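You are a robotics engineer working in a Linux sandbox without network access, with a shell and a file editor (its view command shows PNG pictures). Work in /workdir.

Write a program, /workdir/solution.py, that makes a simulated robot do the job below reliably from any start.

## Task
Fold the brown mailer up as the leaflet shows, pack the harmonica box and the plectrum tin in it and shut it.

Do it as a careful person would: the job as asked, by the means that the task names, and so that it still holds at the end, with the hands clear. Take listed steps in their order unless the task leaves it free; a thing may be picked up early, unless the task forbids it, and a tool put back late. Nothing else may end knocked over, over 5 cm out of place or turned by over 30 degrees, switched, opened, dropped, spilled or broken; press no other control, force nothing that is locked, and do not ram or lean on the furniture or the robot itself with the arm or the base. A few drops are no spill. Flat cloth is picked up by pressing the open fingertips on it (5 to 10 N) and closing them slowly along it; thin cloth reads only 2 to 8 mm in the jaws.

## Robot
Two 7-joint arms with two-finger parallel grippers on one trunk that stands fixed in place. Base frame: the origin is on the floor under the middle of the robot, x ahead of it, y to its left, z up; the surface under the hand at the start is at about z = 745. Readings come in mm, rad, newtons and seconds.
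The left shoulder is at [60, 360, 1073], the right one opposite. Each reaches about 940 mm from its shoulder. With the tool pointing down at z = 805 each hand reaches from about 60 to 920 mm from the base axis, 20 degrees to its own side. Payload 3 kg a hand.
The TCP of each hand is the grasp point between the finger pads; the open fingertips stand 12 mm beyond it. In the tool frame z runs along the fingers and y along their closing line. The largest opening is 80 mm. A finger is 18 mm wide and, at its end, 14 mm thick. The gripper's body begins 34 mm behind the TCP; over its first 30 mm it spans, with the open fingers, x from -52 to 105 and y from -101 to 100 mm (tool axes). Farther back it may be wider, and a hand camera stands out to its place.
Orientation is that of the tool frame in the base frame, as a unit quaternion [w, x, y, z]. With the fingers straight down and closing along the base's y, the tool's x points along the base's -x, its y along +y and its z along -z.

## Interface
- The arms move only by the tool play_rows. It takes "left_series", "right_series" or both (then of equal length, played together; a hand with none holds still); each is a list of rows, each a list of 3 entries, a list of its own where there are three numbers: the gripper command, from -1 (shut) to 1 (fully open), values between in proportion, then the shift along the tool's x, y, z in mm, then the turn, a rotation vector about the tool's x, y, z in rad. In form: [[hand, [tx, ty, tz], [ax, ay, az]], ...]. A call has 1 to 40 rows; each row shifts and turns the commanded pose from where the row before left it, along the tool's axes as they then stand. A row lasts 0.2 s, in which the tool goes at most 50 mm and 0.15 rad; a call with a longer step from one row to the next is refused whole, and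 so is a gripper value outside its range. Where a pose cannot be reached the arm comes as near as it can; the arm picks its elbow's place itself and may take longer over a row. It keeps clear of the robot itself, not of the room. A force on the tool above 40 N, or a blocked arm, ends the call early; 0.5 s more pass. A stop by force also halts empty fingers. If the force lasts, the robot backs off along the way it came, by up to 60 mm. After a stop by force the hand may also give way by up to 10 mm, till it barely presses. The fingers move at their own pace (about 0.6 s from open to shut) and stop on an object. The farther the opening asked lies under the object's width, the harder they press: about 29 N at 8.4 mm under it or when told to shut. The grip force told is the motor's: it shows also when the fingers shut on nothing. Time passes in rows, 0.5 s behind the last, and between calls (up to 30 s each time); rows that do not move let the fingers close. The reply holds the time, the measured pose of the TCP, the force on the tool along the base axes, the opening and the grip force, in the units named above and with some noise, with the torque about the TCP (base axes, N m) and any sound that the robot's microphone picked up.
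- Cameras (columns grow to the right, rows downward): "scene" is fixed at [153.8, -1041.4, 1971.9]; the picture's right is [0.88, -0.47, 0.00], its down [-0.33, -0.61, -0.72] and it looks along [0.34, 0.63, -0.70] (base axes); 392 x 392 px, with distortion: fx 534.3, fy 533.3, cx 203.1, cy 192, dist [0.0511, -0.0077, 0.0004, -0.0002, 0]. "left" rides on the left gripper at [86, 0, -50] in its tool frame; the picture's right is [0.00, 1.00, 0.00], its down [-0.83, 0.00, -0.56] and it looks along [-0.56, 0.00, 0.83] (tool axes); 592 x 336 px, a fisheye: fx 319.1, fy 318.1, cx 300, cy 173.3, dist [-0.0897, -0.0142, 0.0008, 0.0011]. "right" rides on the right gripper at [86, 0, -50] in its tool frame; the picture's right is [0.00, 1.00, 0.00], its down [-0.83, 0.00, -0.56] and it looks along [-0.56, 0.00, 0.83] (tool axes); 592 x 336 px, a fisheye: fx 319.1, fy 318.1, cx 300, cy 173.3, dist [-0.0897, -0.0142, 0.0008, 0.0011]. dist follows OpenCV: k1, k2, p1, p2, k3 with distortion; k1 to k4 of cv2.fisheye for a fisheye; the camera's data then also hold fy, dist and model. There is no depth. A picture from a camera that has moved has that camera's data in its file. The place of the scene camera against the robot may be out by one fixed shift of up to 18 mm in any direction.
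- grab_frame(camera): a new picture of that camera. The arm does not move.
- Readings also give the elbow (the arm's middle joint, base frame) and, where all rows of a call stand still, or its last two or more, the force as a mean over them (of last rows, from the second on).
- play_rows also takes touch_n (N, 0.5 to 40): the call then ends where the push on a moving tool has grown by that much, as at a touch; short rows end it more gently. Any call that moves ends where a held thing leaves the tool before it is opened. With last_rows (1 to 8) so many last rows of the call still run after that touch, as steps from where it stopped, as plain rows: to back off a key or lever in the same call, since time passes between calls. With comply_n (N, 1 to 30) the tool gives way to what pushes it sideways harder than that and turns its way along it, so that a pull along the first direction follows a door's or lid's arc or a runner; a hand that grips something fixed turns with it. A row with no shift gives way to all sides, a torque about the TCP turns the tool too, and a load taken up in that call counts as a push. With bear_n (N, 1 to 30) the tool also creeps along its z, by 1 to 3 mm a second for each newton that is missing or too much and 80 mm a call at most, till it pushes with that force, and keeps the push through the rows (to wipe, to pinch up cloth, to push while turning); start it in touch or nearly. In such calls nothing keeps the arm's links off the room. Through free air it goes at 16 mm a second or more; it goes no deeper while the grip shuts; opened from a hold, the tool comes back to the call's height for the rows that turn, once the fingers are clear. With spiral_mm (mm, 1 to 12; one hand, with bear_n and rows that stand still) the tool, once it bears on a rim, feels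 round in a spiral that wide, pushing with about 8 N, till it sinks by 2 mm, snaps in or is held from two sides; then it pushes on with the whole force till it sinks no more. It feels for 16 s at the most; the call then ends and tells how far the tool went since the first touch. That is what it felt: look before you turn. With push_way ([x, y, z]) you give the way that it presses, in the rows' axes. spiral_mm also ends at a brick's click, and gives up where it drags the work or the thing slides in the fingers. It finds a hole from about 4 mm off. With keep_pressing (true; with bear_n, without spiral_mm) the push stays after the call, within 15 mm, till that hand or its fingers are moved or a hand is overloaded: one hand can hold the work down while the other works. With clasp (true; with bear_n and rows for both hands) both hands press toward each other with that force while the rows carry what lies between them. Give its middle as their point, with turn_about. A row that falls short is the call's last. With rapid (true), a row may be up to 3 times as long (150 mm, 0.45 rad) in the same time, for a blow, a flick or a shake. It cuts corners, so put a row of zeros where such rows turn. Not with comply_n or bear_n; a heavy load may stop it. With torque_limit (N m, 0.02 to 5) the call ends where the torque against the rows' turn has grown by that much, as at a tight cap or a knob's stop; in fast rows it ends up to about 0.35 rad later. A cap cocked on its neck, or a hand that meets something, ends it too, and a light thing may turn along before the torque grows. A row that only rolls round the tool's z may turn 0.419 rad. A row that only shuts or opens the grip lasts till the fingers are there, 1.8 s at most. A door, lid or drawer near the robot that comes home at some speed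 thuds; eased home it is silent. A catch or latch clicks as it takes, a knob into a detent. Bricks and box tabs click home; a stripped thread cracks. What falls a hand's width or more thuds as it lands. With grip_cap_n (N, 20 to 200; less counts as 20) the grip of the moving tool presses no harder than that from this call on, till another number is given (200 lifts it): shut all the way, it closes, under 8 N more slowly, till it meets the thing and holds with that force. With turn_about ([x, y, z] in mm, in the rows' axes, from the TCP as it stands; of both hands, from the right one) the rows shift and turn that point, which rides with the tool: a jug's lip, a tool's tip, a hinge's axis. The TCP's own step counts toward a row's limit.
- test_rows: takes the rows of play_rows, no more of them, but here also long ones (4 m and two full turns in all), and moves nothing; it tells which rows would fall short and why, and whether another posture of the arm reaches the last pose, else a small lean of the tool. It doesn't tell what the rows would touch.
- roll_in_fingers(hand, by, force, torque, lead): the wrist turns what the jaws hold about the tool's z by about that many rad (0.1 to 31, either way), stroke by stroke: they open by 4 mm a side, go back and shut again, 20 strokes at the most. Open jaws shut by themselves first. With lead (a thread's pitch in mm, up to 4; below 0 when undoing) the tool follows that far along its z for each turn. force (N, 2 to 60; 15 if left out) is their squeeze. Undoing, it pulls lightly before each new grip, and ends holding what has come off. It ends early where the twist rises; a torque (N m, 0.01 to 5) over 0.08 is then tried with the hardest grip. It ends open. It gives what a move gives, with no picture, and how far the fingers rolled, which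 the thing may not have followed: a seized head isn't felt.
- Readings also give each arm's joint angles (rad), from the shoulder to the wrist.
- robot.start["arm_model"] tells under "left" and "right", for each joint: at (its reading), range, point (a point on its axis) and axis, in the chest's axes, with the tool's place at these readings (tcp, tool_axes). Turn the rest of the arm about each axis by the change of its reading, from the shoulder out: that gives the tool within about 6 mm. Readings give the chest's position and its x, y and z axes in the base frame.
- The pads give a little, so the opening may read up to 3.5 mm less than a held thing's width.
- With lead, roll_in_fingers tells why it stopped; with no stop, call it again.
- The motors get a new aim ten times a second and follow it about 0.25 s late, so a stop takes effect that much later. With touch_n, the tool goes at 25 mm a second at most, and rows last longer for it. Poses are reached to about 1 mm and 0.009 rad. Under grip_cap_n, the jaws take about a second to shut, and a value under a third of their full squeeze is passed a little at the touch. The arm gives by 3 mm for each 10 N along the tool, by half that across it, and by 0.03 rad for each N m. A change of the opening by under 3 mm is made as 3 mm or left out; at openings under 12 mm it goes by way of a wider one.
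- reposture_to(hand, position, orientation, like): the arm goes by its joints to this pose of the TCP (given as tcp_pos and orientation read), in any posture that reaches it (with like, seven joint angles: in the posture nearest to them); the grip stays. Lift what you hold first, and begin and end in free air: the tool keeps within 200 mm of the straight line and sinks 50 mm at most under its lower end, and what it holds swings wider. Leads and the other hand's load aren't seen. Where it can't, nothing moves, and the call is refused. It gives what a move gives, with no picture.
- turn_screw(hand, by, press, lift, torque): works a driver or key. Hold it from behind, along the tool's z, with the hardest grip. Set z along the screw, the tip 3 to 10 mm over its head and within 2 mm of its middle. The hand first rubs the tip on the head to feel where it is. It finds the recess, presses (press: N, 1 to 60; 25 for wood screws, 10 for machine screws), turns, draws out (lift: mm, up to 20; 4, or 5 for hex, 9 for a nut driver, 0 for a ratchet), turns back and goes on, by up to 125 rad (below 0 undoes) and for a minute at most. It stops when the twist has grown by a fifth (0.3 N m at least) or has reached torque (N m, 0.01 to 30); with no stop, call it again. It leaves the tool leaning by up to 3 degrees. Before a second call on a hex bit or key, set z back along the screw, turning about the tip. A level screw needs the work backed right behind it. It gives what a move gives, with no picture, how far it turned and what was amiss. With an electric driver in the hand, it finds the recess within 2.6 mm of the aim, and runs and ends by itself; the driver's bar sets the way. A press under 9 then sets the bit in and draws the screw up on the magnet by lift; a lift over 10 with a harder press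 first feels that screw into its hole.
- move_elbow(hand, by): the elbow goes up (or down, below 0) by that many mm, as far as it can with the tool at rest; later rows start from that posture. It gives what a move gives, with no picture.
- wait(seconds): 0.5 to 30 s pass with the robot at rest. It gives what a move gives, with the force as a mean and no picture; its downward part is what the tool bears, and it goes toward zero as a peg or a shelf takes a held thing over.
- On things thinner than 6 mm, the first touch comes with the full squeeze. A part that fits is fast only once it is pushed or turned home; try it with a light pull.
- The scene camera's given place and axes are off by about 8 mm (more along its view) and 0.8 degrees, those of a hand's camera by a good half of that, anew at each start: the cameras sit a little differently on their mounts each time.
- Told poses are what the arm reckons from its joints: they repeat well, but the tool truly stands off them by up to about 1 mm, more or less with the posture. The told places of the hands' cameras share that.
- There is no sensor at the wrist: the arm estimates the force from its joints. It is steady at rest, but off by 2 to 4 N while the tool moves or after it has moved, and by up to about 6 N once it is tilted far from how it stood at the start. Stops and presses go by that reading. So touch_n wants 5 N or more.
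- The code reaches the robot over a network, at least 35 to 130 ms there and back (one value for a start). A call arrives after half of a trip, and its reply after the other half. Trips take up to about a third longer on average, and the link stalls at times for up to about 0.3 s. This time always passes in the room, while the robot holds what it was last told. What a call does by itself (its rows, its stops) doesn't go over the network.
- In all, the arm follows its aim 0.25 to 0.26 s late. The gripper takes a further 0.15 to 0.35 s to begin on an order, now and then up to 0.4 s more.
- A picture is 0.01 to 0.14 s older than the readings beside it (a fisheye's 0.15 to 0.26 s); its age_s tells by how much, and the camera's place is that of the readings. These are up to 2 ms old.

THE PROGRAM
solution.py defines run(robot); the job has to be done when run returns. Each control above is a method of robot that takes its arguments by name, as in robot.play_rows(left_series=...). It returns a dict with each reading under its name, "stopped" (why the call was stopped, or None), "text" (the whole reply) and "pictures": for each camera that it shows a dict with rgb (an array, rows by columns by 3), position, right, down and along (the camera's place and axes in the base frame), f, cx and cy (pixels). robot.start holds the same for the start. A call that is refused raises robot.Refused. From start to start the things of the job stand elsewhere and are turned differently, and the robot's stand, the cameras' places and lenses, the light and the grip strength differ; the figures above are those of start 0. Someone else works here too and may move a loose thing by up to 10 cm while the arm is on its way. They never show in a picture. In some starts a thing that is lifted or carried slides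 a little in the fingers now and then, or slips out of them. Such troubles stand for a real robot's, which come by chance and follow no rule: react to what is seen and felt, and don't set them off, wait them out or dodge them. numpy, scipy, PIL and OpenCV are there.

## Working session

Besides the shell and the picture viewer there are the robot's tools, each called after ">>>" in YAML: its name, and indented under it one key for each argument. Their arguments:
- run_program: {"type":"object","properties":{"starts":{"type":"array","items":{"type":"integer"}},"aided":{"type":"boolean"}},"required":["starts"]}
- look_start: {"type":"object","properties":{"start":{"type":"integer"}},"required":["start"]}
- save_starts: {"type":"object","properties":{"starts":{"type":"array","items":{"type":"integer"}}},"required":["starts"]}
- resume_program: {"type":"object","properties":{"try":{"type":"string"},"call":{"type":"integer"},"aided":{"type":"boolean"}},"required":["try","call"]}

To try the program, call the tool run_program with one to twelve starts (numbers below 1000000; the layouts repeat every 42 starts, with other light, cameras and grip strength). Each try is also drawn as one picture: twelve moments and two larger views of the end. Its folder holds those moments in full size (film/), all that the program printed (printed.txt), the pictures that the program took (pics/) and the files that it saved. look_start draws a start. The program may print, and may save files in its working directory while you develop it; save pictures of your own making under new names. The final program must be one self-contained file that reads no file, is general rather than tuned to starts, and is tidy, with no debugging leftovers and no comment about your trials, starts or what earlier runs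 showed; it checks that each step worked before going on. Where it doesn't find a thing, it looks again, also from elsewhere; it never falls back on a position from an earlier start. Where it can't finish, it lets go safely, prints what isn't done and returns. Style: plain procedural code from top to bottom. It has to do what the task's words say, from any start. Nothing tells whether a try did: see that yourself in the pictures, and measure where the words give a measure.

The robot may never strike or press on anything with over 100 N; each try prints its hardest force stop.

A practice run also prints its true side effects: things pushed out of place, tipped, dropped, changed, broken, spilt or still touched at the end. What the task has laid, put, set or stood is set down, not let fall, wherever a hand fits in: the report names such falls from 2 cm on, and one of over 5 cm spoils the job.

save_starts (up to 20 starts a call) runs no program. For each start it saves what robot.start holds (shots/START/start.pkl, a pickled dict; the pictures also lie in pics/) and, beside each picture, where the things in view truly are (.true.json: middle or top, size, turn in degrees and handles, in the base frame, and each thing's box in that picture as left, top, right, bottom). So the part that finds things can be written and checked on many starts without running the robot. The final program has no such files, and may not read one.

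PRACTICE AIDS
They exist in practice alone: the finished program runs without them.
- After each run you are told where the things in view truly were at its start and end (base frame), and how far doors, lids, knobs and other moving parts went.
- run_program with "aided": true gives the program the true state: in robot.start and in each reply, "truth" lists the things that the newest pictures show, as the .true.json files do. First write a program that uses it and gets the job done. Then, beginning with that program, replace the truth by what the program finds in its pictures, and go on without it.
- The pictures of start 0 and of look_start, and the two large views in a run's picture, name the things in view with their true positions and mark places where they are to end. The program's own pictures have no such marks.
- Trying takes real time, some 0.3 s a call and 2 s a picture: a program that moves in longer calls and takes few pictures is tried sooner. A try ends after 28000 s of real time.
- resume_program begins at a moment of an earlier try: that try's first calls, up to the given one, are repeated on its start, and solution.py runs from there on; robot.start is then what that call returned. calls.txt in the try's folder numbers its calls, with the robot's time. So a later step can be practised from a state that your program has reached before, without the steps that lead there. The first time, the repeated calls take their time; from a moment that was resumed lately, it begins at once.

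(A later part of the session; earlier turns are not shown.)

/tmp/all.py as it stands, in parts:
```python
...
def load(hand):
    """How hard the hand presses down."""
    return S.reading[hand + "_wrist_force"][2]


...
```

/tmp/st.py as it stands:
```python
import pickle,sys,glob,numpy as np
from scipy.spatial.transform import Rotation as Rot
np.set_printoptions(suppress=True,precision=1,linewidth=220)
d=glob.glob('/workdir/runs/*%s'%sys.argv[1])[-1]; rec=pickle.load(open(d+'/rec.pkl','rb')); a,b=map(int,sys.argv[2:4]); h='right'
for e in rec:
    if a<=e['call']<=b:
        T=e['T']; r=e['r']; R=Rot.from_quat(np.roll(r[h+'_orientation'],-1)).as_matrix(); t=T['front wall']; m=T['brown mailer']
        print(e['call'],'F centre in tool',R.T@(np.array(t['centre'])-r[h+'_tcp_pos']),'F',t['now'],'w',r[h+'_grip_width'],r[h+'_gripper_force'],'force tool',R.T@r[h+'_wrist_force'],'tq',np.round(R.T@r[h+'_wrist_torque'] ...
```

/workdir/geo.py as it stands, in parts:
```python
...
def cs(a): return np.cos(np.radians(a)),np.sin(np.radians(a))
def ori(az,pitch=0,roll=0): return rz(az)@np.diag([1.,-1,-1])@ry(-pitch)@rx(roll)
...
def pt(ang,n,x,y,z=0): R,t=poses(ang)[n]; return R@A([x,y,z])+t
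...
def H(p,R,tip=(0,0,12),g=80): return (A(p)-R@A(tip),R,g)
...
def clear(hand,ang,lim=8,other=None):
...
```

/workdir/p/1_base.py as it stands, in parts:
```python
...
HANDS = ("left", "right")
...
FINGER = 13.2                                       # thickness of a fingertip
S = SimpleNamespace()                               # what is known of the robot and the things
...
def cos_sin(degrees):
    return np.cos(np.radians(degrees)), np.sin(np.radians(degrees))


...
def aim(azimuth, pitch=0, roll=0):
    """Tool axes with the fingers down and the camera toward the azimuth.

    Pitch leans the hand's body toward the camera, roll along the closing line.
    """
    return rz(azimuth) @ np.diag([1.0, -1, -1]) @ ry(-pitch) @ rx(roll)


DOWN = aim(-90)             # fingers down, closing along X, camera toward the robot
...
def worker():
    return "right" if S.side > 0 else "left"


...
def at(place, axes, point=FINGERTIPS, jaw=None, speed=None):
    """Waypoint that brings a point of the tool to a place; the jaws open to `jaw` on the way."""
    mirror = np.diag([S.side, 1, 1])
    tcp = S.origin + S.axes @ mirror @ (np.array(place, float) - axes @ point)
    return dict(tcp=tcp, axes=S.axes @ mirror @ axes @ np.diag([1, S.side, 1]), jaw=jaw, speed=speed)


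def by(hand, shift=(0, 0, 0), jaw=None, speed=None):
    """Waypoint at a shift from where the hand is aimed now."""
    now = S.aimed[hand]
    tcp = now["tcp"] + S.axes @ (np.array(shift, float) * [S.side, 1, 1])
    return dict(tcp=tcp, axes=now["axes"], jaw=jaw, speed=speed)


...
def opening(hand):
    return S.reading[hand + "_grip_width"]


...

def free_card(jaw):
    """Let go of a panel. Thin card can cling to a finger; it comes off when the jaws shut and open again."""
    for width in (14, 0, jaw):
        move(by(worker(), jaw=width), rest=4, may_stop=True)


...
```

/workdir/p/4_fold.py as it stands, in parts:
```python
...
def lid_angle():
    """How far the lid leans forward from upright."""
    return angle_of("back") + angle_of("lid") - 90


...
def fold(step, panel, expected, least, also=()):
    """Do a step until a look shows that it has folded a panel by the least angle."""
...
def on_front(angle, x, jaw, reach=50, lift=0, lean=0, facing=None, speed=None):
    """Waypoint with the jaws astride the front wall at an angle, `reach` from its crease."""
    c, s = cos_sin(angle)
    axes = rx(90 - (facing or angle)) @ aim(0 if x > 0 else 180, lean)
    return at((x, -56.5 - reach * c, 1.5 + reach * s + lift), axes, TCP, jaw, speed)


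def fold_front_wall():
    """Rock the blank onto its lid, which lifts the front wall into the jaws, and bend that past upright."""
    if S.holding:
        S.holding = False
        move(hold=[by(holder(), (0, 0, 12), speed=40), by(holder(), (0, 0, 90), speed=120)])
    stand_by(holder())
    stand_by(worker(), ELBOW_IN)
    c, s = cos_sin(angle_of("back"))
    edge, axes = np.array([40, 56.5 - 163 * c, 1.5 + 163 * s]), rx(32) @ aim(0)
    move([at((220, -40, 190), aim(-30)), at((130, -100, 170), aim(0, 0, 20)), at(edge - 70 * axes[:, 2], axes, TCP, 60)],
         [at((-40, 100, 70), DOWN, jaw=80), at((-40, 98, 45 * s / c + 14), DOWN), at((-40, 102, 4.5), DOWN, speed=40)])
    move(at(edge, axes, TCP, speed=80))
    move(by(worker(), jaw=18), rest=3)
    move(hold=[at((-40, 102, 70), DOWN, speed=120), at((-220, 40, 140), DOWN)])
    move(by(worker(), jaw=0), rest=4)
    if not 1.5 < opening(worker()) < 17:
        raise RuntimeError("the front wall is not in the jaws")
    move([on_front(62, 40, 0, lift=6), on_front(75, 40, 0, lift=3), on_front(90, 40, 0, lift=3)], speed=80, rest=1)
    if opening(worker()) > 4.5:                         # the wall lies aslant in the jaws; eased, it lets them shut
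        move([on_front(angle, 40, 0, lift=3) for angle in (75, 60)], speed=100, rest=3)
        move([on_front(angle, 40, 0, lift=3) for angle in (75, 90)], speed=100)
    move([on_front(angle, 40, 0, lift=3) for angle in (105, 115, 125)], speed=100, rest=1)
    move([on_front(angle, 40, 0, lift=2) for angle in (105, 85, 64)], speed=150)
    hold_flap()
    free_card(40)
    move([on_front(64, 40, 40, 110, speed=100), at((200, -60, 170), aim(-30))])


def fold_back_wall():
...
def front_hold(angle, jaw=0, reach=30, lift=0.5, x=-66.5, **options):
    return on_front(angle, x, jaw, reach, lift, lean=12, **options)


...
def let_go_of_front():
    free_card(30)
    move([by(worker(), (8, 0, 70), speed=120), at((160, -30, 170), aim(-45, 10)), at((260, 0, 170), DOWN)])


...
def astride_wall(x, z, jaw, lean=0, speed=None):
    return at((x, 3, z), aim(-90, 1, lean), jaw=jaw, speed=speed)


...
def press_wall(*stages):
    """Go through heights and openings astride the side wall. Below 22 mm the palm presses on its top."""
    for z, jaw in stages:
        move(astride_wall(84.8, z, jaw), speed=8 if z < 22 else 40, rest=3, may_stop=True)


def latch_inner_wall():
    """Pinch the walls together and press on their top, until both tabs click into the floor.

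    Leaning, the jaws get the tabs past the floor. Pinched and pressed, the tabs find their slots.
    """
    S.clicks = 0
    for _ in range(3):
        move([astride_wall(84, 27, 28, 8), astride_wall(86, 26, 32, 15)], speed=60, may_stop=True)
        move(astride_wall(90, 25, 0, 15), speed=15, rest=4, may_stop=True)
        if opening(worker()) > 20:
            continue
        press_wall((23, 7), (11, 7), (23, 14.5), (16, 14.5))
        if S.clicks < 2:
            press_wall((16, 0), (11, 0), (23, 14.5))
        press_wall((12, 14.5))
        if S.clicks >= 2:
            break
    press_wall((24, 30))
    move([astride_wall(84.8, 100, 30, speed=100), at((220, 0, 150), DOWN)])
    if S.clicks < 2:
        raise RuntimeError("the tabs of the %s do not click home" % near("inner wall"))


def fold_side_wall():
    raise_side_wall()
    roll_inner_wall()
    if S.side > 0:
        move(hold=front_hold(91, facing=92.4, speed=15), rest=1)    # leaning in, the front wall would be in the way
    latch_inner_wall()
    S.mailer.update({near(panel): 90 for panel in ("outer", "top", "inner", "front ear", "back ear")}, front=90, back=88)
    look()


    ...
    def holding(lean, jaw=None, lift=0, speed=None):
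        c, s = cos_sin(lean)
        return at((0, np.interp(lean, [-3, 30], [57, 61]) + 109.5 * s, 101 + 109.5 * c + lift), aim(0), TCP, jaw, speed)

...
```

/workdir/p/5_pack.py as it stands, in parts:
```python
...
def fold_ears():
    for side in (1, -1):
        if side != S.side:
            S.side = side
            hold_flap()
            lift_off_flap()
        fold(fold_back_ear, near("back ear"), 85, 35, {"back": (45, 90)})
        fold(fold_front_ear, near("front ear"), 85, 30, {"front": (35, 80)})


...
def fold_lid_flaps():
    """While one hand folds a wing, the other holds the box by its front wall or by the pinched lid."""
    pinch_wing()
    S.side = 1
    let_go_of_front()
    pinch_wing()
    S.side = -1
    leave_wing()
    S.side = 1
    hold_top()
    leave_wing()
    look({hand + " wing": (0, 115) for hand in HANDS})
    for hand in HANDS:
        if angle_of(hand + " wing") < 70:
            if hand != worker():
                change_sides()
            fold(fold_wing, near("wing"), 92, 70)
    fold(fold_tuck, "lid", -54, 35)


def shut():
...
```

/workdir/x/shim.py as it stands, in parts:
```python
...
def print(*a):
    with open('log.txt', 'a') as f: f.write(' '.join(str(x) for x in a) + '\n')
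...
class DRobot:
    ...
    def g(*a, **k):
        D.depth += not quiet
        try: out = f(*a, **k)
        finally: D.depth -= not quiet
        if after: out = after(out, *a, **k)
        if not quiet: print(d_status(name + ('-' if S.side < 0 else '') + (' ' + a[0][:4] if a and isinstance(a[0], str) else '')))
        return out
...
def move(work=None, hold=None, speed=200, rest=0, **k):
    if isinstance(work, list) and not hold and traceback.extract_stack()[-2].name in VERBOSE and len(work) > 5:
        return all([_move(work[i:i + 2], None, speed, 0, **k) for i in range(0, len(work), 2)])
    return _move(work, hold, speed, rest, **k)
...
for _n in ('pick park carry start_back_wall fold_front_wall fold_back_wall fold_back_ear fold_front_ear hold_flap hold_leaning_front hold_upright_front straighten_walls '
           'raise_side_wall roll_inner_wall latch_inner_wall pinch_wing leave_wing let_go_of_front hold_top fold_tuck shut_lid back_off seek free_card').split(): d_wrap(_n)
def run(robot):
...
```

```bash
cd /workdir; ls -d runs/04[2-5]*; for d in runs/042* runs/043*; do grep -n "fold_front_wall\|hold_flap\|FAILED\|free" $d/log.txt | head -8 | cut -c1-160; done; grep -n -B3 -A3 "fold_tuck" runs/057_start426/log.txt | cut -c1-170; cat runs/043*/log.txt | cut -c1-170 | head -40
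```

```text
runs/042_start106
runs/042_start110
runs/042_start123
runs/042_start72
runs/042_start86
runs/042_start95
runs/043_start106
runs/044_start106
runs/045_start106
16:47 98s fold_front_wall > F=56 M191,9,96 y-30 t41
18:54 112s hold_flap |l F-3,-4,12 e0,0,6 > F=49 B=30 lo=-41 lt=-5 M1,20,167 y0 t61
22:62 131s FAILED it found no way there; nothing moved |l F-1,-1,9 e-1,1,6 M0,4,27 y0 t23
69:105 144s FAILED the back does not stay folded
24:48 80s FAILED the back does not stay folded
21:58 116s fold_front_wall > F=62
23:64 127s hold_flap |l F0,-2,14 e0,0,5
31:86 190s hold_flap- |l F0,0,14 e0,1,5 |r F2,-4,19 e0,0,5
41:120 280s FAILED the inner wall is jammed |l F4,1,5 w2.7 |r F-15,-1,18 e-7,-2,9 w31.6 > ro=90 rt=31 ri=112
20:59 122s fold_front_wall > F=64 M15,-41,0 y0 t0
22:65 136s hold_flap |l F0,-1,17 e0,0,6 > F=59
28:76 158s FAILED it found no way there; nothing moved |l e0,0,6 M0,11,-87 y0 t37
23:45 85s FAILED a move was cut short: stopped in row 8 (left hand): the force on the tool passed its limit at 57 N (the readings are from after the stop) (hand
11:59 101s FAILED end M-2,-3,0 y0 t0
59-184 429s fold_wing > rw=67 M8,9,0 y5 t0
60-      seen ok 0.05 -1.5,0.3,0.1 
61-193 451s   free_card > T=38 M6,-2,41 y0 t47
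62:194 453s fold_tuck M6,42,57 y0 t90
63-      seen LOST 0.40 -6.5,14.1,-0.9 L -54/0; tip 0/90
64-      seen LOST 0.38 -6.5,14.1,-0.9 L -54/0; tip 0/90
65-      seen LOST 0.38 -6.5,14.1,-0.9 L -54/0; tip 0/90
#### step 1 fold_end_walls from call 6
43 84s before > B=23 M0,6,24 y0 t24 w60.1 [-40.  -14.   13.5] 1.2
45 87s shut |r w3.0 > F=44 M0,-11,13 y0 t12 w3.0 [-39.5  -0.1  16.4] 43.8
47 89s open > F=18 M-1,-3,19 y1 t19 w15.8 [-39.6  -5.5  11.6] 18.1
49 91s shut |r w3.0 > F=44 M-1,-14,14 y0 t13 w3.0 [-40.2  -0.3  12.7] 43.7
51 93s 90 |r w3.0 > F=85 M0,0,5 y0 t5 w3.0 [-40.4   0.2  12.7] 84.6
53 95s 125 |r w3.0 > F=120 M0,3,4 y0 t4 w3.0 [-40.9   0.4  12.8] 120.5
55 98s 66 |r w3.0 > F=63 M-2,-3,4 y0 t3 w3.0 [-40.8   0.4  13.5] 62.9
57 100s open M-2,-3,1 y0 t1 w15.8 [-40.8   4.6  18.2] 60.9
59 101s open M-2,-3,0 y0 t0 w39.9 [-40.8   5.8  18.8] 60.8
59 101s FAILED end M-2,-3,0 y0 t0
fold_end_walls:1374 < run:1478
```

```bash
cd /workdir; python3 /tmp/st.py 042_start106 38 48 | cut -c1-200; python3 /tmp/st.py 057_start426 186 194 | sed 's/F centre.* F / /' | cut -c1-160; ./rc 057_start426 186 194
```

```text
39 F centre in tool [-40.2 -13.9  83.6] F 1.2 w 60.1 0.1 force tool [0.2 0.3 1.2] tq [0.15, 0.05, -0.28] tilt 24 [577.0, -29.0, 770.0]
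40 F centre in tool [-39.6 -14.3  13.2] F 1.2 w 60.1 0.0 force tool [ 0.4  0.4 -0. ] tq [0.03, 0.04, -0.18] tilt 24 [577.0, -29.0, 770.0]
41 F centre in tool [-39.9 -14.2  13.4] F 1.2 w 60.1 0.0 force tool [ 1.  -0.1 -0.6] tq [0.02, -0.05, -0.15] tilt 24 [577.0, -29.0, 770.0]
42 F centre in tool [-39.5  -0.2  16.4] F 43.9 w 2.6 24.6 force tool [ 0.4  0.4 -2.3] tq [0.53, -0.02, -0.06] tilt 12 [560.0, -29.0, 758.0]
43 F centre in tool [-40.1  -0.6  17.1] F 86.1 w 2.6 25.1 force tool [ 0.8  0.4 -1.1] tq [0.43, 0.21, -0.03] tilt 3 [573.0, -29.0, 749.0]
44 F centre in tool [-40.2  -0.1  16.4] F 122.5 w 2.6 25.2 force tool [ 1.   2.6 -2.1] tq [0.32, 0.19, -0.17] tilt 2 [573.0, -29.0, 749.0]
45 F centre in tool [-41.3   0.4  16.5] F 64.7 w 2.6 25.0 force tool [-0.2 -0.7  0.1] tq [0.08, -0.06, -0.13] tilt 2 [570.0, -28.0, 749.0]
46 F centre in tool [-41.3 -17.1  16.4] F 64.3 w 39.6 0.1 force tool [ 0.2 -0.6  0.1] tq [0.07, -0.07, -0.12] tilt 5 [585.0, -28.0, 752.0]
47 F centre in tool [-41.6 -16.1  16.4] F 56.1 w 39.6 0.1 force tool [ 1.9 -0.1  1.2] tq [0.23, -0.14, -0.14] tilt 41 [581.0, -220.0, 842.0]
48 F centre in tool [-41.  -32.8  15.4] F 49.3 w 79.5 0.0 force tool [1.4 0.6 1.7] tq [0.23, 0.08, 0.04] tilt 58 [609.0, -208.0, 914.0]
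187  90.1 w 60.0 0.0 force tool [ 0.6  0.2 -0.1] tq [0.09, -0.2, -0.24] tilt 0 [497.0, -12.0, 746.0]
188  90.1 w 2.9 23.8 force tool [ 0.7  0.2 -0.1] tq [0.1, -0.22, -0.24] tilt 0 [492.0, -12.0, 747.0]
189  90.1 w 2.9 24.1 force tool [ 1.9 -0.1 -2.3] tq [-0.2, -0.12, -0.37] tilt 79 [481.0, -17.0, 802.0]
190  90.1 w 2.9 23.9 force tool [ 3.  -1.6 -0.6] tq [0.06, 0.24, -0.24] tilt 47 [493.0, -15.0, 788.0]
191  90.1 w 13.9 0.1 force tool [1.6 0.1 0.5] tq [0.11, -0.08, 0.02] tilt 44 [493.0, -18.0, 785.0]
192  90.1 w 2.9 23.9 force tool [2.2 0.4 0. ] tq [-0.01, 0.08, -0.19] tilt 42 [492.0, -16.0, 784.0]
193  90.1 w 39.9 0.1 force tool [ 1.6 -0.3 -0.3] tq [0.07, -0.12, -0.16] tilt 47 [496.0, -17.0, 787.0]
194  90.1 w 39.9 0.1 force tool [ 0.4 -0.6 -0.6] tq [-0.07, -0.07, -0.14] tilt 90 [540.0, -11.0, 803.0]
frame [497. -12. 745.] -83.0
187 437s l(-94,-9,69)w60 r(-2,52,198)w60 M0,0,1 y-83 t0 ri=92 rt=87 ro=90 li=91 rfe=90 lbe=90 rbe=90 lt=88 lw=93 F=90 lfe=90 lo=90 B=90 rw=67
188 439s l(-94,-9,69)w60 r(-2,52,198)w3 M-1,-5,2 y-83 t0 
189 443s l(-95,-9,69)w60 r(-2,166,55)w3 M3,-16,57 y-82 t79 T=78
190 445s l(-94,-10,69)w60 r(-1,152,152)w3 M2,-4,43 y-82 t47 L=6 T=40
191 447s l(-94,-9,69)w60 r(-3,151,151)w14 M5,-5,40 y-81 t44 L=0
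192 449s l(-94,-9,69)w60 r(-2,151,151)w3 M3,-5,39 y-82 t42 
193 451s l(-94,-9,69)w60 r(-2,151,151)w40 M5,-2,42 y-82 t47 T=38
194 453s l(-94,-9,69)w60 r(168,61,250)w40 M4,43,58 y-82 t90 
```

```bash
cd /workdir; cat runs/044*/log.txt runs/045*/log.txt | cut -c1-170 | head -50
```

```text
#### step 1 fold_end_walls from call 6
44 86s before |r w2.6 > F=44 B=22 M0,-11,12 y0 t12 w2.6 [-39.5  -0.4  16.1] 44.0
46 88s open > F=19 M-1,-2,22 y0 t22 w39.6 [-40.4 -13.4   6.9] 18.6
48 91s shut |r w3.0 > F=43 M-2,-15,14 y0 t14 w3.0 [-40.2  -0.3  11.1] 43.0
50 93s open > F=20 M-2,-9,22 y0 t22 w59.4 [-41.   -8.8   3.2] 19.9
52 96s shut |r w3.0 > F=41 M-1,-18,16 y0 t16 w3.0 [-41.6  -0.2   7.4] 41.4
54 98s open > F=20 M-2,-14,22 y0 t22 w59.4 [-41.   -2.7   1.6] 20.0
56 100s shut |r w3.0 > F=39 M-1,-22,19 y0 t18 w3.0 [-41.9   0.    0.4] 38.8
58 103s open > F=20 M-2,-21,22 y0 t22 w60.4 [-42.1   1.7  -2.3] 20.2
60 105s shut |r w5.6 > F=26 M-2,-22,22 y0 t21 w5.6 [-42.    1.4  -2.9] 25.7
62 108s open > F=21 M-2,-21,22 y0 t22 w60.1 [-41.9   1.3  -3.2] 21.1
64 110s shut |r w6.9 M-2,-21,22 y0 t22 w6.9 [-41.9   1.5  -3.2] 21.3
66 113s open M-2,-21,22 y0 t22 w59.7 [-41.5   1.5  -3.1] 21.3
66 113s FAILED end M-2,-21,22 y0 t22
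fold_end_walls:1370 < run:1474
#### step 1 fold_end_walls from call 6
47 93s before |r w2.6 > F=65 B=23 M-1,-1,3 y0 t2 w2.6 [-41.4   0.4  16.5] 64.7
49 95s open M-1,4,3 y0 t3 w13.5 [-41.4  -5.1  16.5] 64.6
51 97s open M-1,9,5 y0 t4 w25.7 [-41.  -10.4  16.7] 63.9
53 99s open M-1,14,6 y0 t5 w39.6 [-40.9 -17.2  16.4] 63.6
55 101s up > F=58 M-1,3,14 y0 t14 w39.6 [-40.9 -16.6  16.5] 57.9
57 103s down > F=62 M-2,15,6 y0 t5 w39.6 [-40.6 -18.   16.8] 61.5
59 105s shut |r w2.6 M-1,0,3 y0 t2 w2.6 [-40.7   0.1  16.1] 63.8
61 107s open w39.6 [-40.8   4.1  20. ] 61.5
61 107s FAILED end
fold_end_walls:1372 < run:1476
```

```bash
cd /workdir; sed -n '/step 4/,/step 5/p' runs/058_start425/log.txt | cut -c1-170; python3 - <<'E'
import pickle,glob
for d in ['runs/058_start425','runs/058_start426','runs/057_start424','runs/057_start448']:
    rec=pickle.load(open(d+'/rec.pkl','rb')); old=None; s=''
    for e in rec:
        T=e['T']
        if 'left lid wing' not in T: continue
        v=(round(T['left lid wing']['now'],1),round(T['right lid wing']['now'],1))
        if old is None or max(abs(v[0]-old[0]),abs(v[1]-old[1]))>0.6:
            if max(v)>20: s+=' %d@%.0fs:%s,%s'%(e['call'],e['r']['time_s'],*v)
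            old=v
    print(d,s)
print(rec[-1]['T']['left lid wing']); print(rec[-1]['T']['lid']); print(rec[-1]['T']['tuck flap']); print(rec[-1]['T']['right wall top'])
E
```

```text
#### step 4 fold_lid_flaps from call 156
161 374s pinch_wing- |l w5.8 |r w2.9 > lw=172
164 381s   free_card |l w5.5 M2,0,1 y2 t0
165 385s let_go_of_front |l w5.5 M2,1,1 y2 t0
170 400s pinch_wing |l w5.8 |r w5.5 > rw=172
172 404s leave_wing- |r w5.2 > lw=104 M-4,2,1 y-3 t0
177 419s hold_top |l F1,-1,21 e1,1,7 |r w4.9 > lt=92 li=87 M-5,2,1 y-3 t0
179 423s leave_wing |l F1,-1,21 e1,1,7 > rw=104 M-5,2,1 y-3 t0
      seen ok 0.09 -0.2,-0.7,-0.6 lw 92/104; rw 90/104
188 446s   free_card |l F2,1,22 e1,2,7 > L=-54 T=53 lt=95
189 448s fold_tuck |l F1,1,21 e1,2,7
      seen ok 0.04 -0.5,-0.6,-0.5 L -51/-54
#### step 5 pack_tin from call 191
runs/058_start425  159@370s:126.4,0.0 160@372s:141.3,0.0 161@374s:172.0,0.0 168@395s:172.0,124.6 169@398s:172.0,137.6 170@400s:172.0,172.0 171@402s:128.8,172.0 172@404s:103.5,172.0 178@421s:103.5,127.4 179@423s:103.5,103.5Traceback (most recent call last):
  File "<stdin>", line 7, in <module>
KeyError: 'right lid wing'
```

```bash
cd /workdir; python3 - <<'E'
import pickle,glob
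for d in ['runs/058_start426','runs/058_start429','runs/057_start424','runs/057_start448']:
    rec=pickle.load(open(d+'/rec.pkl','rb')); old=None; s=''
    for e in rec:
        T=e['T']
        if 'left lid wing' not in T or 'right lid wing' not in T: continue
        v=(round(T['left lid wing']['now'],1),round(T['right lid wing']['now'],1))
        if old is None or max(abs(v[0]-old[0]),abs(v[1]-old[1]))>0.6:
            if max(v)>20: s+=' %d@%.0fs:%s,%s'%(e['call'],e['r']['time_s'],*v)
            old=v
    print(d,s)
print(rec[-1]['T']['left lid wing']); print(rec[-1]['T']['lid']); print(rec[-1]['T']['tuck flap']); print(rec[-1]['T']['right wall top'])
rec=pickle.load(open('runs/058_start426/rec.pkl','rb')); print({k:v['now'] for k,v in rec[-1]['T'].items() if 'now' in v})
E
```

```text
runs/058_start426  161@378s:123.2,0.0 162@380s:147.8,0.0 163@382s:172.0,0.0 170@402s:172.0,125.5 171@405s:172.0,150.7 172@407s:172.0,172.0 173@409s:128.5,172.0 174@411s:103.5,172.0 180@428s:103.4,129.0 181@430s:103.4,103.5
runs/058_start429  164@392s:119.4,0.0 165@394s:144.9,0.0 166@396s:172.0,0.0 173@417s:172.0,126.6 174@419s:172.0,150.4 175@421s:172.0,172.0 176@423s:126.1,172.0 177@425s:103.5,172.0 182@440s:103.4,129.2 183@442s:103.4,103.5
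runs/057_start424  205@454s:123.1,0.0 206@456s:149.0,0.0 207@458s:172.0,0.0 208@460s:129.6,0.0 209@462s:94.5,0.0 215@477s:97.7,0.0 220@487s:98.8,0.0 223@498s:100.6,117.8 224@500s:94.5,138.3 225@503s:93.3,172.0 226@506s:94.1,120.4 227@508s:93.9,96.1 231@517s:99.8,96.0 232@521s:94.6,96.0
runs/057_start448  211@478s:122.6,0.0 212@481s:148.4,0.0 213@483s:172.0,0.0 214@486s:129.8,0.0 215@488s:94.4,0.0 229@524s:94.3,130.2 230@526s:94.3,152.3 231@528s:94.2,172.0 232@531s:94.2,131.3 233@533s:94.2,93.4
{'name': 'brown mailer left lid wing', 'centre': [488.0, 75.0, 786.0], 'handles': [[477.0, 74.0, 763.0]], 'moves': 'turns', 'axis': [-1.0, 0.01, -0.01], 'pivot': [490.0, 77.0, 809.0], 'now': 94.3, 'shut_open': [90.0, 0.0]}
{'name': 'brown mailer lid', 'centre': [488.0, 0.0, 809.0], 'moves': 'turns', 'axis': [-0.01, -1.0, 0.0], 'pivot': [543.0, 0.0, 809.0], 'now': 89.6, 'shut_open': [90.0, 0.0]}
{'name': 'brown mailer tuck flap', 'centre': [434.0, 0.0, 780.0], 'handles': [[434.0, 0.0, 760.0]], 'moves': 'turns', 'axis': [-0.01, -1.0, 0.0], 'pivot': [433.0, 0.0, 808.0], 'now': 90.0, 'shut_open': [90.0, 0.0]}
{'name': 'brown mailer right wall top', 'centre': [487.0, -85.0, 810.0], 'moves': 'turns', 'axis': [-1.0, 0.01, 0.0], 'pivot': [487.0, -89.0, 809.0], 'now': 87.2, 'shut_open': [90.0, 0.0]}
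{'right inner wall': 91.5, 'right wall top': 87.8, 'right outer wall': 89.6, 'left inner wall': 85.7, 'right front ear': 89.5, 'left back ear': 89.5, 'right back ear': 89.5, 'left wall top': 93.7, 'left lid wing': 103.3, 'front wall': 89.2, 'left front ear': 89.5, 'left outer wall': 89.6, 'back wall': 90.9, 'right lid wing': 103.3, 'lid': 90.3, 'tuck flap': 89.3}
```

```bash
cd /workdir; cp -r p p_058; python3 - <<'E'
import re
def sub(f,a,b):
    s=open(f).read(); assert s.count(a)==1,(f,a,s.count(a)); open(f,'w').write(s.replace(a,b))
sub('p/1_base.py','''def free_card(jaw):
    """Let go of a panel. Thin card can cling to a finger; it comes off when the jaws shut and open again."""
    for width in (14, 0, jaw):
        move(by(worker(), jaw=width), rest=4, may_stop=True)
''','''def leave_card(away):
    """Let go of a panel and draw the fingers off it by a shift.

    Thin card can cling to a finger and come along. Then it is put back and let go again.
    """
    there = by(worker(), speed=40)
    for _ in range(4):
        move(by(worker(), jaw=24), rest=4, may_stop=True)
        move(by(worker(), away), speed=60, may_stop=True)
        move(by(worker(), jaw=0), rest=4, may_stop=True)
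        if opening(worker()) < 1.5:
            return
        move(there, rest=1, may_stop=True)
    raise RuntimeError("the card clings to a finger")
''')
sub('p/4_fold.py','''    free_card(40)
    move([on_front(64, 40, 40, 110, speed=100), at((200, -60, 170), aim(-30))])
''','''    leave_card((0, -18, 38))
    move([on_front(64, 40, 40, 110), at((200, -60, 170), aim(-30))])
''')
sub('p/4_fold.py','''    free_card(30)
    move([by(worker(), (8, 0, 70), speed=120), at((160, -30, 170), aim(-45, 10)), at((260, 0, 170), DOWN)])
''','''    leave_card((8, 0, 66))
    move([at((160, -30, 170), aim(-45, 10)), at((260, 0, 170), DOWN)])
''')
sub('p/4_fold.py','''    free_card(40)
    move([holding(55, lift=60), at((170, 60, 250), aim(-15))])
    S.mailer["tuck"] = 54
''','''    leave_card((0, 0, 60))
    move(at((170, 60, 250), aim(-15)))
    S.mailer["tuck"] = 54


def square_wings():
    """Push both wings of the open lid outward as far as they have been bent too much."""
    c, s = cos_sin(-lid_angle())
    y, z, x = 56.5 + 65 * s - 53 * c, 47 + 65 * c + 53 * s, 72 - 40 - FINGER
    move([at((100, y - 10, z + 110), aim(-60), jaw=80), at((0, y, z + 70), DOWN), at((0, y, z), DOWN, speed=100)], rest=1)
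    move([at((x, y, z), DOWN)] * 4 + [at((-x, y, z), DOWN)] * 4 + [at((0, y, z), DOWN)], speed=30)
    move([at((0, y, z + 70), DOWN), at((120, 20, 240), aim(-45))])
    S.mailer.update({hand + " wing": 94 for hand in HANDS})
''')
sub('p/4_fold.py','''    S.clicks = 0
    for _ in range(3):
        move([astride_wall(84, 27, 28, 8), astride_wall(86, 26, 32, 15)], speed=60, may_stop=True)
        move(astride_wall(90, 25, 0, 15), speed=15, rest=4, may_stop=True)
        if opening(worker()) > 20:
            continue
        press_wall((23, 7), (11, 7), (23, 14.5), (16, 14.5))
''','''    S.clicks = 0
    for depth in (11, 10, 9):
        move([astride_wall(76, 26, 30, speed=40), astride_wall(76, 14, 30, speed=10)], rest=2, may_stop=True)
        move([astride_wall(76, 26, 30), astride_wall(84, 27, 28, 8), astride_wall(86, 26, 32, 15)], speed=60, may_stop=True)
        move(astride_wall(90, 25, 0, 15), speed=15, rest=4, may_stop=True)
        if opening(worker()) > 20:
            continue
        press_wall((23, 7), (depth, 7), (23, 14.5), (16, 14.5))
''')
sub('p/4_fold.py','''    Leaning, the jaws get the tabs past the floor. Pinched and pressed, the tabs find their slots.
''','''    The palm first creases the top flat. Leaning, the jaws get the tabs past the floor. Pinched and
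    pressed, the tabs find their slots.
''')
sub('p/4_fold.py','front_hold(91, facing=92.4, speed=15), rest=1)    # leaning in, the front wall would be in the way','front_hold(90.5, speed=15), rest=1)        # leaning in, the front wall would rub on the inner wall')
sub('p/5_pack.py','''    fold(fold_tuck, "lid", -54, 35)
''','''    fold(fold_tuck, "lid", -54, 35)
    square_wings()
''')
sub('x/shim.py','back_off seek free_card','back_off seek leave_card square_wings')
E
cat dry.py | head -60; ./mk; time python3 dry.py 421 2>&1 | tail -30
```

```text
"""dry.py [layout ...] | place=x,y : kinematic dry run of the final program with stand-in vision"""
import sys,os,glob,traceback; sys.path.insert(0,'/workdir'); os.chdir('/tmp')
from kin import *
import geo
def segd(a,b,c,d):
    t=np.linspace(0,1,6)[:,None]; return np.linalg.norm((a+t*(b-a))[:,None]-(c+t*(d-c))[None],axis=-1).min()
class Fake:
    class Refused(Exception): pass
    def __init__(s):
        s.q={h:MD[h][0].copy() for h in MD}; s.P={h:fk(h,s.q[h])[:2] for h in MD}; s.g={h:80 for h in MD}; s.t=0; s.w={}; s.start=s.rep()
    def rep(s):
        r=dict(time_s=s.t,heard='click, click',stopped=None,text='')
        for h in MD:
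            q=Rot.from_matrix(s.P[h][1]).as_quat(); r.update({h+'_tcp_pos':s.P[h][0],h+'_orientation':np.roll(q,1),h+'_wrist_force':[0,0,0],h+'_grip_width':max(3,s.g[h])})
        return r
    def reposture_to(s,hand,position,orientation,like):
        s.P[hand]=(A(position),Rot.from_quat(np.roll(orientation,-1)).as_matrix()); s.q[hand]=ik(hand,*s.P[hand],A(like))[0]; return s.rep()
    def play_rows(s,**k):
        rows={h:k[h+'_series'] for h in MD if h+'_series' in k}; s.t+=.6
        st=[f for f in traceback.extract_stack()[:-2] if f.filename=='prog' and f.name not in ('move','play','move_hand')]; where='%s%s:%d'%(st[-1].name,'-'*(ns['S'].side<0),st[-1].lineno)
        def rec(kind,v,lim,x=''):
            if v<lim and v<s.w.get((where,kind),(1e9,))[0]: s.w[where,kind]=(v,x,i)
        for i in range(len(next(iter(rows.values())))):
            s.t+=.2
            for h in rows:
                g,d,a=rows[h][i]; assert np.linalg.norm(d)<=50 and np.linalg.norm(a)<=.15 and abs(g)<=1,where
                p,R=s.P[h]; s.P[h]=(p+R@A(d),R@Rot.from_rotvec(a).as_matrix()); s.g[h]=round(40*g+40)
                s.q[h],e=ik(h,*s.P[h],s.q[h],10); rg=MD[h][1]; m=np.minimum(s.q[h]-rg[:,0],rg[:,1]-s.q[h])
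                rec(h[0]+'j',m.min(),.08,m.argmin()+1); rec('err',-e,-4,h[0])
            pts={h:fk(h,s.q[h])[2] for h in MD}
            rec('wrists',np.linalg.norm(pts['left'][5]-pts['right'][5]),250); rec('armz',min(pts[h][5][2] for h in MD)-745,130)
            if np.linalg.norm(s.P['left'][0]-s.P['right'][0])<260: rec('hands',geo.handgap(*[(*s.P[h],s.g[h]) for h in MD]),6)
        return s.rep()
src=''.join(open(f).read() for f in sorted(glob.glob('/workdir/p/[0-9]_*.py'))); open('/tmp/all.py','w').write(src)
L=pickle.load(open('/workdir/layouts.pkl','rb'))
for arg in sys.argv[1:]:
    ns={}; exec(compile(src,'prog','exec'),ns); S=ns['S']; n,*opt=arg.split(','); n,*xy=n.split(':'); T=L[int(n)]; G=ns['GRID']
    g=lambda k:dict(x=T[k]['centre'][0],y=T[k]['centre'][1],yaw=T[k]['yaw'])
    edge,left=pickle.load(open('/workdir/tables.pkl','rb'))[int(n)]
    def survey():
        S.mailer=g('brown mailer'); S.items={k:g(k) for k in ns['SIZES']}; S.edge=edge; S.top=(G[...,0]>edge)&(G[...,1]<left)
        lf=T.get('leaflet'); lf=dict(x=lf['centre'][0],y=lf['centre'][1],yaw=lf['yaw']) if lf and 'centre' in lf else dict(x=edge+562,y=left-320,yaw=-90)
        S.clutter=ns['cover']([ns['placed'](lf,ns['rectangle'](-210,210,-97,97))])|S.top&(G[...,1]<left-765)
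        S.place=dict(x=max(456,np.clip(480,edge+90,edge+170)),y=np.clip(0,left-380,left-300),yaw=-90); S.place.update(zip('xy',map(float,xy))); S.edge=min(edge,S.place['x']-90) if xy else edge; print('##',arg,edge,left,list(S.place.values()))
    def push(start,end,c,f=ns['push_blank']): f(start,end,c); S.mailer=dict(end); print('  push',np.round(list(end.values())),c)
    def park(name,spot,f=ns['park']): print('  park',name,spot); f(name,spot)
    ns.update(push_blank=push,park=park,shoot=lambda h:None,update_items=lambda v:None,find_blank=lambda v:S.mailer,track=lambda v,c:True,find_item=lambda n,v,z=0:dict(S.items[n]),has_item=lambda n:True,
              bear_down=lambda f:ns['move'](hold=ns['by'](ns['holder'](),(0,0,-7))),look_inside=lambda n,c=[0]:(ns['move'](ns['at']((45,0,200),ns['aim'](0,-12),jaw=80)),c.append(0),(0,30*(len(c)>2),0))[-1])
    ns['STEPS']=((survey,''),(ns['lay_out'],'')) if opt else ((survey,''),)+ns['STEPS'][1:]
    rb=Fake(); ns['run'](rb); print('  %.0fs'%rb.t,'; '.join('%s %s%s=%.2f@%d'%(w,k,x,v,i) for (w,k),(v,x,i) in rb.w.items()))
Traceback (most recent call last):
  File "/workdir/dry.py", line 37, in <module>
    ns={}; exec(compile(src,'prog','exec'),ns); S=ns['S']; n,*opt=arg.split(','); n,*xy=n.split(':'); T=L[int(n)]; G=ns['GRID']
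                                                                                                        ~^^^^^^^^
KeyError: 421
real	0m1.116s
user	0m0.737s
sys	0m0.165s
```

```bash
cd /workdir; python3 - <<'E'
def sub(f,a,b):
    s=open(f).read(); assert s.count(a)==1,(f,a,s.count(a)); open(f,'w').write(s.replace(a,b))
sub('p/4_fold.py','''    move([at((x, y, z), DOWN)] * 4 + [at((-x, y, z), DOWN)] * 4 + [at((0, y, z), DOWN)], speed=30)
    move([at((0, y, z + 70), DOWN), at((120, 20, 240), aim(-45))])
''','''    for side in (1, -1):
        move(at((side * x, y, z), DOWN), speed=30, rest=2)
    move([at((0, y, z), DOWN), at((0, y, z + 70), DOWN), at((120, 20, 240), aim(-45))])
''')
sub('dry.py',"h+'_grip_width':max(3,s.g[h])}","h+'_grip_width':max(3*(h!=ns['worker']() or not any(f.name=='leave_card' for f in traceback.extract_stack())) if hasattr(ns['S'],'side') else 3,s.g[h])}")
E
cat geo.py | head -70; python3 dry.py 1 3 11 | cut -c1-900
```

```text
"""offline geometry: blank model, hand model, clearances, drawing"""
import numpy as np, cv2
from scipy.spatial.transform import Rotation as Rot
A=lambda x: np.array(x,float)
def rx(a): return Rot.from_euler('x',a,degrees=True).as_matrix()
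def ry(a): return Rot.from_euler('y',a,degrees=True).as_matrix()
def rz(a): return Rot.from_euler('z',a,degrees=True).as_matrix()
def cs(a): return np.cos(np.radians(a)),np.sin(np.radians(a))
def ori(az,pitch=0,roll=0): return rz(az)@np.diag([1.,-1,-1])@ry(-pitch)@rx(roll)
def rect(x0,x1,y0,y1): return [(x0,y0),(x1,y0),(x1,y1),(x0,y1)]
ear=[(85,59.5),(133,59.5),(136,62.5),(136,101),(112,116),(85,116)]
wing=[(77+d,122+46*(d/53)**2) for d in np.linspace(0,53,7)]+[(130,203),(77,222)]
tuck=[(-72,229.5),(72,229.5)]+[(52+20*cs(a)[0],266+20*cs(a)[1]) for a in (0,30,60,90)]+[(-52+20*cs(a)[0],266+20*cs(a)[1]) for a in (90,120,150,180)]
# name: parent, hinge point, axis, outline
PAN={'floor':(None,None,None,rect(-88,88,-56.5,56.5)),
 'F':('floor',(0,-56.5),(-1,0),rect(-85,85,-119,-56.5)),'B':('floor',(0,56.5),(1,0),rect(-85,85,56.5,120)),
 'L':('B',(0,120),(1,0),rect(-77,77,120,229.5)),'T':('L',(0,229.5),(1,0),tuck)}
for n,s in (('r',1),('l',-1)):
    m=lambda P,t=1:[(s*x,t*y) for x,y in P]
    PAN[n+'fe']=('F',(85*s,0),(0,-s),m(ear,-1)); PAN[n+'be']=('B',(85*s,0),(0,-s),m(ear)); PAN[n+'w']=('L',(77*s,0),(0,-s),m(wing))
    PAN[n+'o']=('floor',(88*s,0),(0,-s),m(rect(88,151.5,-58,58))); PAN[n+'t']=(n+'o',(151.5*s,0),(0,-s),m(rect(151.5,158,-53,53)))
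    PAN[n+'i']=(n+'t',(158*s,0),(0,-s),m([(158,-53),(218.3,-50),(218.3,50),(158,53)]))
def poses(ang):
    T={}
    for n,(par,h,ax,_) in PAN.items():
        if par is None: T[n]=(np.eye(3),A([0,0,1.5])); continue
        Q=Rot.from_rotvec(A([*ax,0])*np.radians(ang.get(n,0))).as_matrix(); h=A([*h,0]); R,t=T[par]
        T[n]=(R@Q,t+R@(h-Q@h))
    return T
def pt(ang,n,x,y,z=0): R,t=poses(ang)[n]; return R@A([x,y,z])+t
def hexa(x,y0,y1,z,x2=None,y02=None,y12=None):
    a=[(x[0],y0,z[0]),(x[1],y0,z[0]),(x[1],y1,z[0]),(x[0],y1,z[0])]
    x2=x2 or x; y02=y0 if y02 is None else y02; y12=y1 if y12 is None else y12
    return A(a+[(x2[0],y02,z[1]),(x2[1],y02,z[1]),(x2[1],y12,z[1]),(x2[0],y12,z[1])])
FACES=[(0,1,2,3),(4,5,6,7),(0,1,5,4),(1,2,6,5),(2,3,7,6),(3,0,4,7)]
def parts(g):
    h=g/2; P={}
    for n,s in (('+',1),('-',-1)):
        P['tip'+n]=hexa((-8.8,8.8),s*h,s*(h+13.2),(12,-6))
        P['fl'+n]=hexa((-8.8,8.8),s*h,s*(h+14),(-6,-20),(-10.5,10.5),s*h,s*(h+26))
        P['ba'+n]=hexa((-10.5,10.5),s*h,s*(h+26),(-20,-34))
    P['body']=hexa((-22,22),-100,100,(-34,-48),(-29,29)); P['body2']=hexa((-29,29),-101,101,(-48,-100)); P['box']=hexa((-52,-28),-17,17,(-40,-85))
    P['cam']=hexa((75,105),-22,22,(-40,-75)); P['brk']=hexa((28,85),-15,15,(-60,-100))
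    P['wr']=hexa((-40,40),-40,40,(-100,-150)); P['wr2']=hexa((-48,48),-48,48,(-150,-260))
    return P
_c={}
def cloud(g):
    g=round(g,1)
    if g not in _c:
        out={}
        for n,V in parts(g).items():
            pts=[]; st=2 if n[:2] in('ti','fl','ba') else 4
            for f in FACES:
                a,b,c,d=V[list(f)]; u=np.linspace(0,1,int(np.linalg.norm(b-a)/st)+2)[:,None,None]; v=np.linspace(0,1,int(np.linalg.norm(d-a)/st)+2)[None,:,None]
                pts.append(((a*(1-u)+b*u)*(1-v)+(d*(1-u)+c*u)*v).reshape(-1,3))
            out[n]=np.vstack(pts)
        _c[g]=out
    return _c[g]
def H(p,R,tip=(0,0,12),g=80): return (A(p)-R@A(tip),R,g)
def polyd(P,poly):
    poly=A(poly); a=poly; b=np.roll(poly,-1,0); e=b-a; d=P[:,None]-a
    t=np.clip((d*e).sum(-1)/(e*e).sum(-1),0,1); dist=np.linalg.norm(d-t[...,None]*e,axis=-1).min(1)
    cr=e[:,0]*d[...,1]-e[:,1]*d[...,0]
    return np.where((cr>=0).all(1)|(cr<=0).all(1),0,dist)
def clear(hand,ang,lim=8,other=None):
    p,R,g=hand; T=poses(ang); out={}
    for n,C in cloud(g).items():
        C=C@R.T+p
        if C[:,2].min()<lim: out[n,'table']=C[:,2].min()
        for k,(Q,t) in T.items():
## 1 330 375 [np.int64(480), np.int64(0), -90]
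  park plectrum tin {'x': np.int64(648), 'y': np.int64(-288), 'yaw': -90}
  push [408.  -0. -90.] (1, 1)
The mailer is folded, packed and shut.
  446s roll_inner_wall:1204 hands=5.53@11; roll_inner_wall:1207 hands=5.35@0
## 3 280 475 [456, np.int64(95), -90]
  park plectrum tin {'x': np.int64(624), 'y': np.int64(-192), 'yaw': -90}
  park harmonica box {'x': np.int64(616), 'y': np.int64(368), 'yaw': -90}
  push [445.  60. -90.] (1, -1)
  push [358.  95. -90.] (1, 1)
The mailer is folded, packed and shut.
  473s roll_inner_wall:1204 hands=5.53@11; roll_inner_wall:1207 hands=5.35@0
## 11 330.0 425.0 [np.float64(480.0), np.float64(45.0), -90]
  park plectrum tin {'x': np.int64(648), 'y': np.int64(-272), 'yaw': -90}
  park harmonica box {'x': np.int64(676), 'y': np.int64(280), 'yaw': -90}
  push [495.  45. 131.] (-1, -1)
  push [495.  45. 181.] (-1, 1)
  push [495.  45. 210.] (-1, 1)
  push [495.  45. 260.] (-1, 1)
  push [408.  45. 270.] (1, 1)
The mailer is folded, packed and shut.
  516s go:864 rj7=0.02@16; roll_inner_wall:1204 hands=5.53@11; roll_inner_wall:1207 hands=5.35@0
```

```bash
cd /workdir; sed -n 70,100p geo.py | cut -c1-220; python3 - <<'E'
from geo import *
base=dict(F=90,B=90,T=54)
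for s in 'lr': base.update({s+'fe':90,s+'be':90,s+'o':90,s+'t':90,s+'i':90})
for dz in (47,53):
  for Lb in (-46,-54,-62):
    for dl in (-5,0,5):
        c,s=cs(-Lb); y,z=56.5+65*s-53*c,dz+65*c+53*s
        hand=H((71-53.2,y,z),ori(-90))
        for w in np.arange(105,80,-1.):
            out=clear(hand,dict(base,L=Lb+dl,rw=w,lw=103),8)
            if min([v for k,v in out.items() if k[1]=='rw'] or [9])>0 and w<100 and out.get('x',1):
                ww=w
                inside=pt(dict(base,L=Lb+dl,rw=w),'rw',130,185)[0]
                if inside>71: break
        print(dz,Lb,dl,'wing',ww,{k:round(v,1) for k,v in clear(hand,dict(base,L=Lb+dl,rw=ww,lw=103),12).items() if k[1]!='rw'})
E
```

```text
        for k,(Q,t) in T.items():
            L=(C-t)@Q; poly=A(PAN[k][3]); lo,hi=poly.min(0)-lim,poly.max(0)+lim
            L=L[(np.abs(L[:,2])<lim+1.5)&(L[:,0]>lo[0])&(L[:,0]<hi[0])&(L[:,1]>lo[1])&(L[:,1]<hi[1])]
            if len(L):
                d2=polyd(L[:,:2],poly); dz=np.abs(L[:,2])-1.5
                d=np.where(d2>0,np.hypot(d2,np.maximum(dz,0)),dz).min()
                if d<lim: out[n,k]=d
    return out
def handgap(h1,h2):
    from scipy.spatial import cKDTree
    C=[np.vstack(list(cloud(g).values()))[::3]@R.T+p for p,R,g in (h1,h2)]
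    return cKDTree(C[0]).query(C[1])[0].min()
def show(tag,hand,ang,lim=8,other=None):
    c=clear(hand,ang,lim); s=' '.join('%s/%s=%.0f'%(*k,v) for k,v in sorted(c.items(),key=lambda x:x[1]))
    if other is not None: s+=' | gap %.0f'%handgap(hand,other)
    print(tag,s)
def draw(hands,ang,az=-60,el=25,sc=1.0,size=(380,330),c=(20,20,90)):
    V=rz(-az-90); V=rx(el-90)@V
    polys=[]
    for k,(Q,t) in poses(ang).items():
        poly=A(PAN[k][3]); m=poly.mean(0)
        for a,b in zip(poly,np.roll(poly,-1,0)):
            for w0,w1 in ((0,.5),(.5,1)):
                tri=A([m+(a-m)*w0,m+(a-m)*w1,m+(b-m)*w1,m+(b-m)*w0]); polys.append((np.c_[tri,np.zeros(4)]@Q.T+t,(215,170,110),[1] if w1==1 else [],Q[:,2]))
    for (p,R,g),col in zip(hands,((120,160,255),(120,220,140))):
        for n,Vv in parts(g).items():
            Vv=Vv@R.T+p
            for f in FACES:
                q=Vv[list(f)]; nn=np.cross(q[1]-q[0],q[3]-q[0]); polys.append((q,col,[0,1,2,3],nn/np.linalg.norm(nn)))
    im=np.full((size[1],size[0],3),255,np.uint8); zb=np.full(im.shape[:2],-1e9); yy,xx=np.mgrid[:size[1],:size[0]]
    for q,col,ed,nn in polys:
47 -46 -5 wing 94.0 {}
47 -46 0 wing 86.0 {('box', 'T'): np.float64(7.5)}
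47 -46 5 wing 81.0 {('box', 'T'): np.float64(-1.3)}
47 -54 -5 wing 94.0 {}
47 -54 0 wing 87.0 {}
47 -54 5 wing 83.0 {('box', 'T'): np.float64(2.9)}
47 -62 -5 wing 94.0 {}
47 -62 0 wing 90.0 {}
47 -62 5 wing 83.0 {('box', 'T'): np.float64(8.5)}
53 -46 -5 wing 94.0 {}
53 -46 0 wing 92.0 {('box', 'T'): np.float64(7.5)}
53 -46 5 wing 87.0 {('box', 'T'): np.float64(-1.2)}
53 -54 -5 wing 94.0 {}
53 -54 0 wing 94.0 {}
53 -54 5 wing 88.0 {('box', 'T'): np.float64(2.9)}
53 -62 -5 wing 94.0 {}
53 -62 0 wing 94.0 {}
53 -62 5 wing 88.0 {('box', 'T'): np.float64(8.9)}
```

```bash
cd /workdir; python3 - <<'E'
s=open('p/4_fold.py').read(); i=s.index('def square_wings')
s=s[:i]+'''def square_wings():
    """From between the open lid's wings, push them outward by as much as they are bent too far."""
    c, s = cos_sin(-lid_angle())
    axes, flush = aim(-90, 30), 74 - 40 - FINGER

    def between(x, out=41, speed=None):
        return at((x, 56.5 + 65 * s - out * c, 65 + 65 * c + out * s), axes, jaw=80, speed=speed)

    move([at((80, 10, 220), aim(-60, 15), jaw=80), between(0, 100), between(0, speed=100)], rest=1)
    for side in (1, -1):
        move(between(side * (flush - 2)), speed=30, rest=2)
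    move([between(0), between(0, 100), at((120, 20, 240), aim(-45))])
    S.mailer.update({hand + " wing": 94 for hand in HANDS})


'''
s=s.replace("axes, flush = aim(-90, 30), 74 - 40 - FINGER","axes, apart = aim(-90, 30), 72 - 40 - FINGER").replace("side * (flush - 2)","side * apart")
open('p/4_fold.py','w').write(s)
from geo import *
base=dict(F=90,B=90,T=54)
for s in 'lr': base.update({s+'fe':90,s+'be':90,s+'o':90,s+'t':90,s+'i':90})
for Lb in (-40,-54,-62):
    for dl in (-6,0,6):
        c,s=cs(-Lb); y,z=56.5+65*s-41*c,65+65*c+41*s
        hand=H((72-53.2,y,z),ori(-90,30))
        print(Lb,dl,{k:round(float(v),1) for k,v in clear(hand,dict(base,L=Lb+dl,rw=93,lw=103),10).items()})
E
./mk; python3 dry.py 1 3 11 0 5 7 9 20| grep -v "park\|push" | cut -c1-300
```

```text
-40 -6 {('tip-', 'rw'): 0.7}
-40 0 {('tip-', 'rw'): 0.7, ('fl-', 'rw'): 2.0}
-40 6 {('tip-', 'rw'): 0.8, ('fl-', 'rw'): -1.3, ('ba-', 'rw'): 8.7}
-54 -6 {('tip-', 'rw'): 0.7}
-54 0 {('tip-', 'rw'): 0.7, ('fl-', 'rw'): 5.1}
-54 6 {('tip-', 'rw'): 0.7, ('fl-', 'rw'): -1.3}
-62 -6 {('tip-', 'rw'): 0.7}
-62 0 {('tip-', 'rw'): 0.8, ('fl-', 'rw'): 5.8}
-62 6 {('tip-', 'rw'): 0.7, ('fl-', 'rw'): -1.3}
## 1 330 375 [np.int64(480), np.int64(0), -90]
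The mailer is folded, packed and shut.
  446s roll_inner_wall:1204 hands=5.53@11; roll_inner_wall:1207 hands=5.35@0; square_wings:1341 hands=4.53@6
## 3 280 475 [456, np.int64(95), -90]
The mailer is folded, packed and shut.
  473s roll_inner_wall:1204 hands=5.53@11; roll_inner_wall:1207 hands=5.35@0; square_wings:1341 hands=4.53@6
## 11 330.0 425.0 [np.float64(480.0), np.float64(45.0), -90]
The mailer is folded, packed and shut.
  516s go:864 rj7=0.02@16; roll_inner_wall:1204 hands=5.53@11; roll_inner_wall:1207 hands=5.35@0; square_wings:1341 hands=4.53@6
## 0 430.0 325.0 [np.float64(520.0), np.float64(0.0), -90]
The mailer is folded, packed and shut.
  453s roll_inner_wall:1204 hands=5.53@11; roll_inner_wall:1207 hands=5.35@0; square_wings:1341 hands=4.53@6
## 5 330 425 [np.int64(480), np.int64(45), -90]
The mailer is folded, packed and shut.
  454s roll_inner_wall:1204 hands=5.53@11; roll_inner_wall:1207 hands=5.35@0; square_wings:1341 hands=4.53@6
## 7 380.0 425.0 [np.float64(480.0), np.float64(45.0), -90]
The mailer is folded, packed and shut.
  445s roll_inner_wall:1204 hands=5.53@11; roll_inner_wall:1207 hands=5.35@0; square_wings:1341 hands=4.53@6
## 9 380.0 425.0 [np.float64(480.0), np.float64(45.0), -90]
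The mailer is folded, packed and shut.
  445s roll_inner_wall:1204 hands=5.53@11; roll_inner_wall:1207 hands=5.35@0; square_wings:1341 hands=4.53@6
## 20 380.0 425.0 [np.float64(480.0), np.float64(45.0), -90]
The mailer is folded, packed and shut.
  436s roll_inner_wall:1204 hands=5.53@11; roll_inner_wall:1207 hands=5.35@0; square_wings:1341 hands=4.53@6
```

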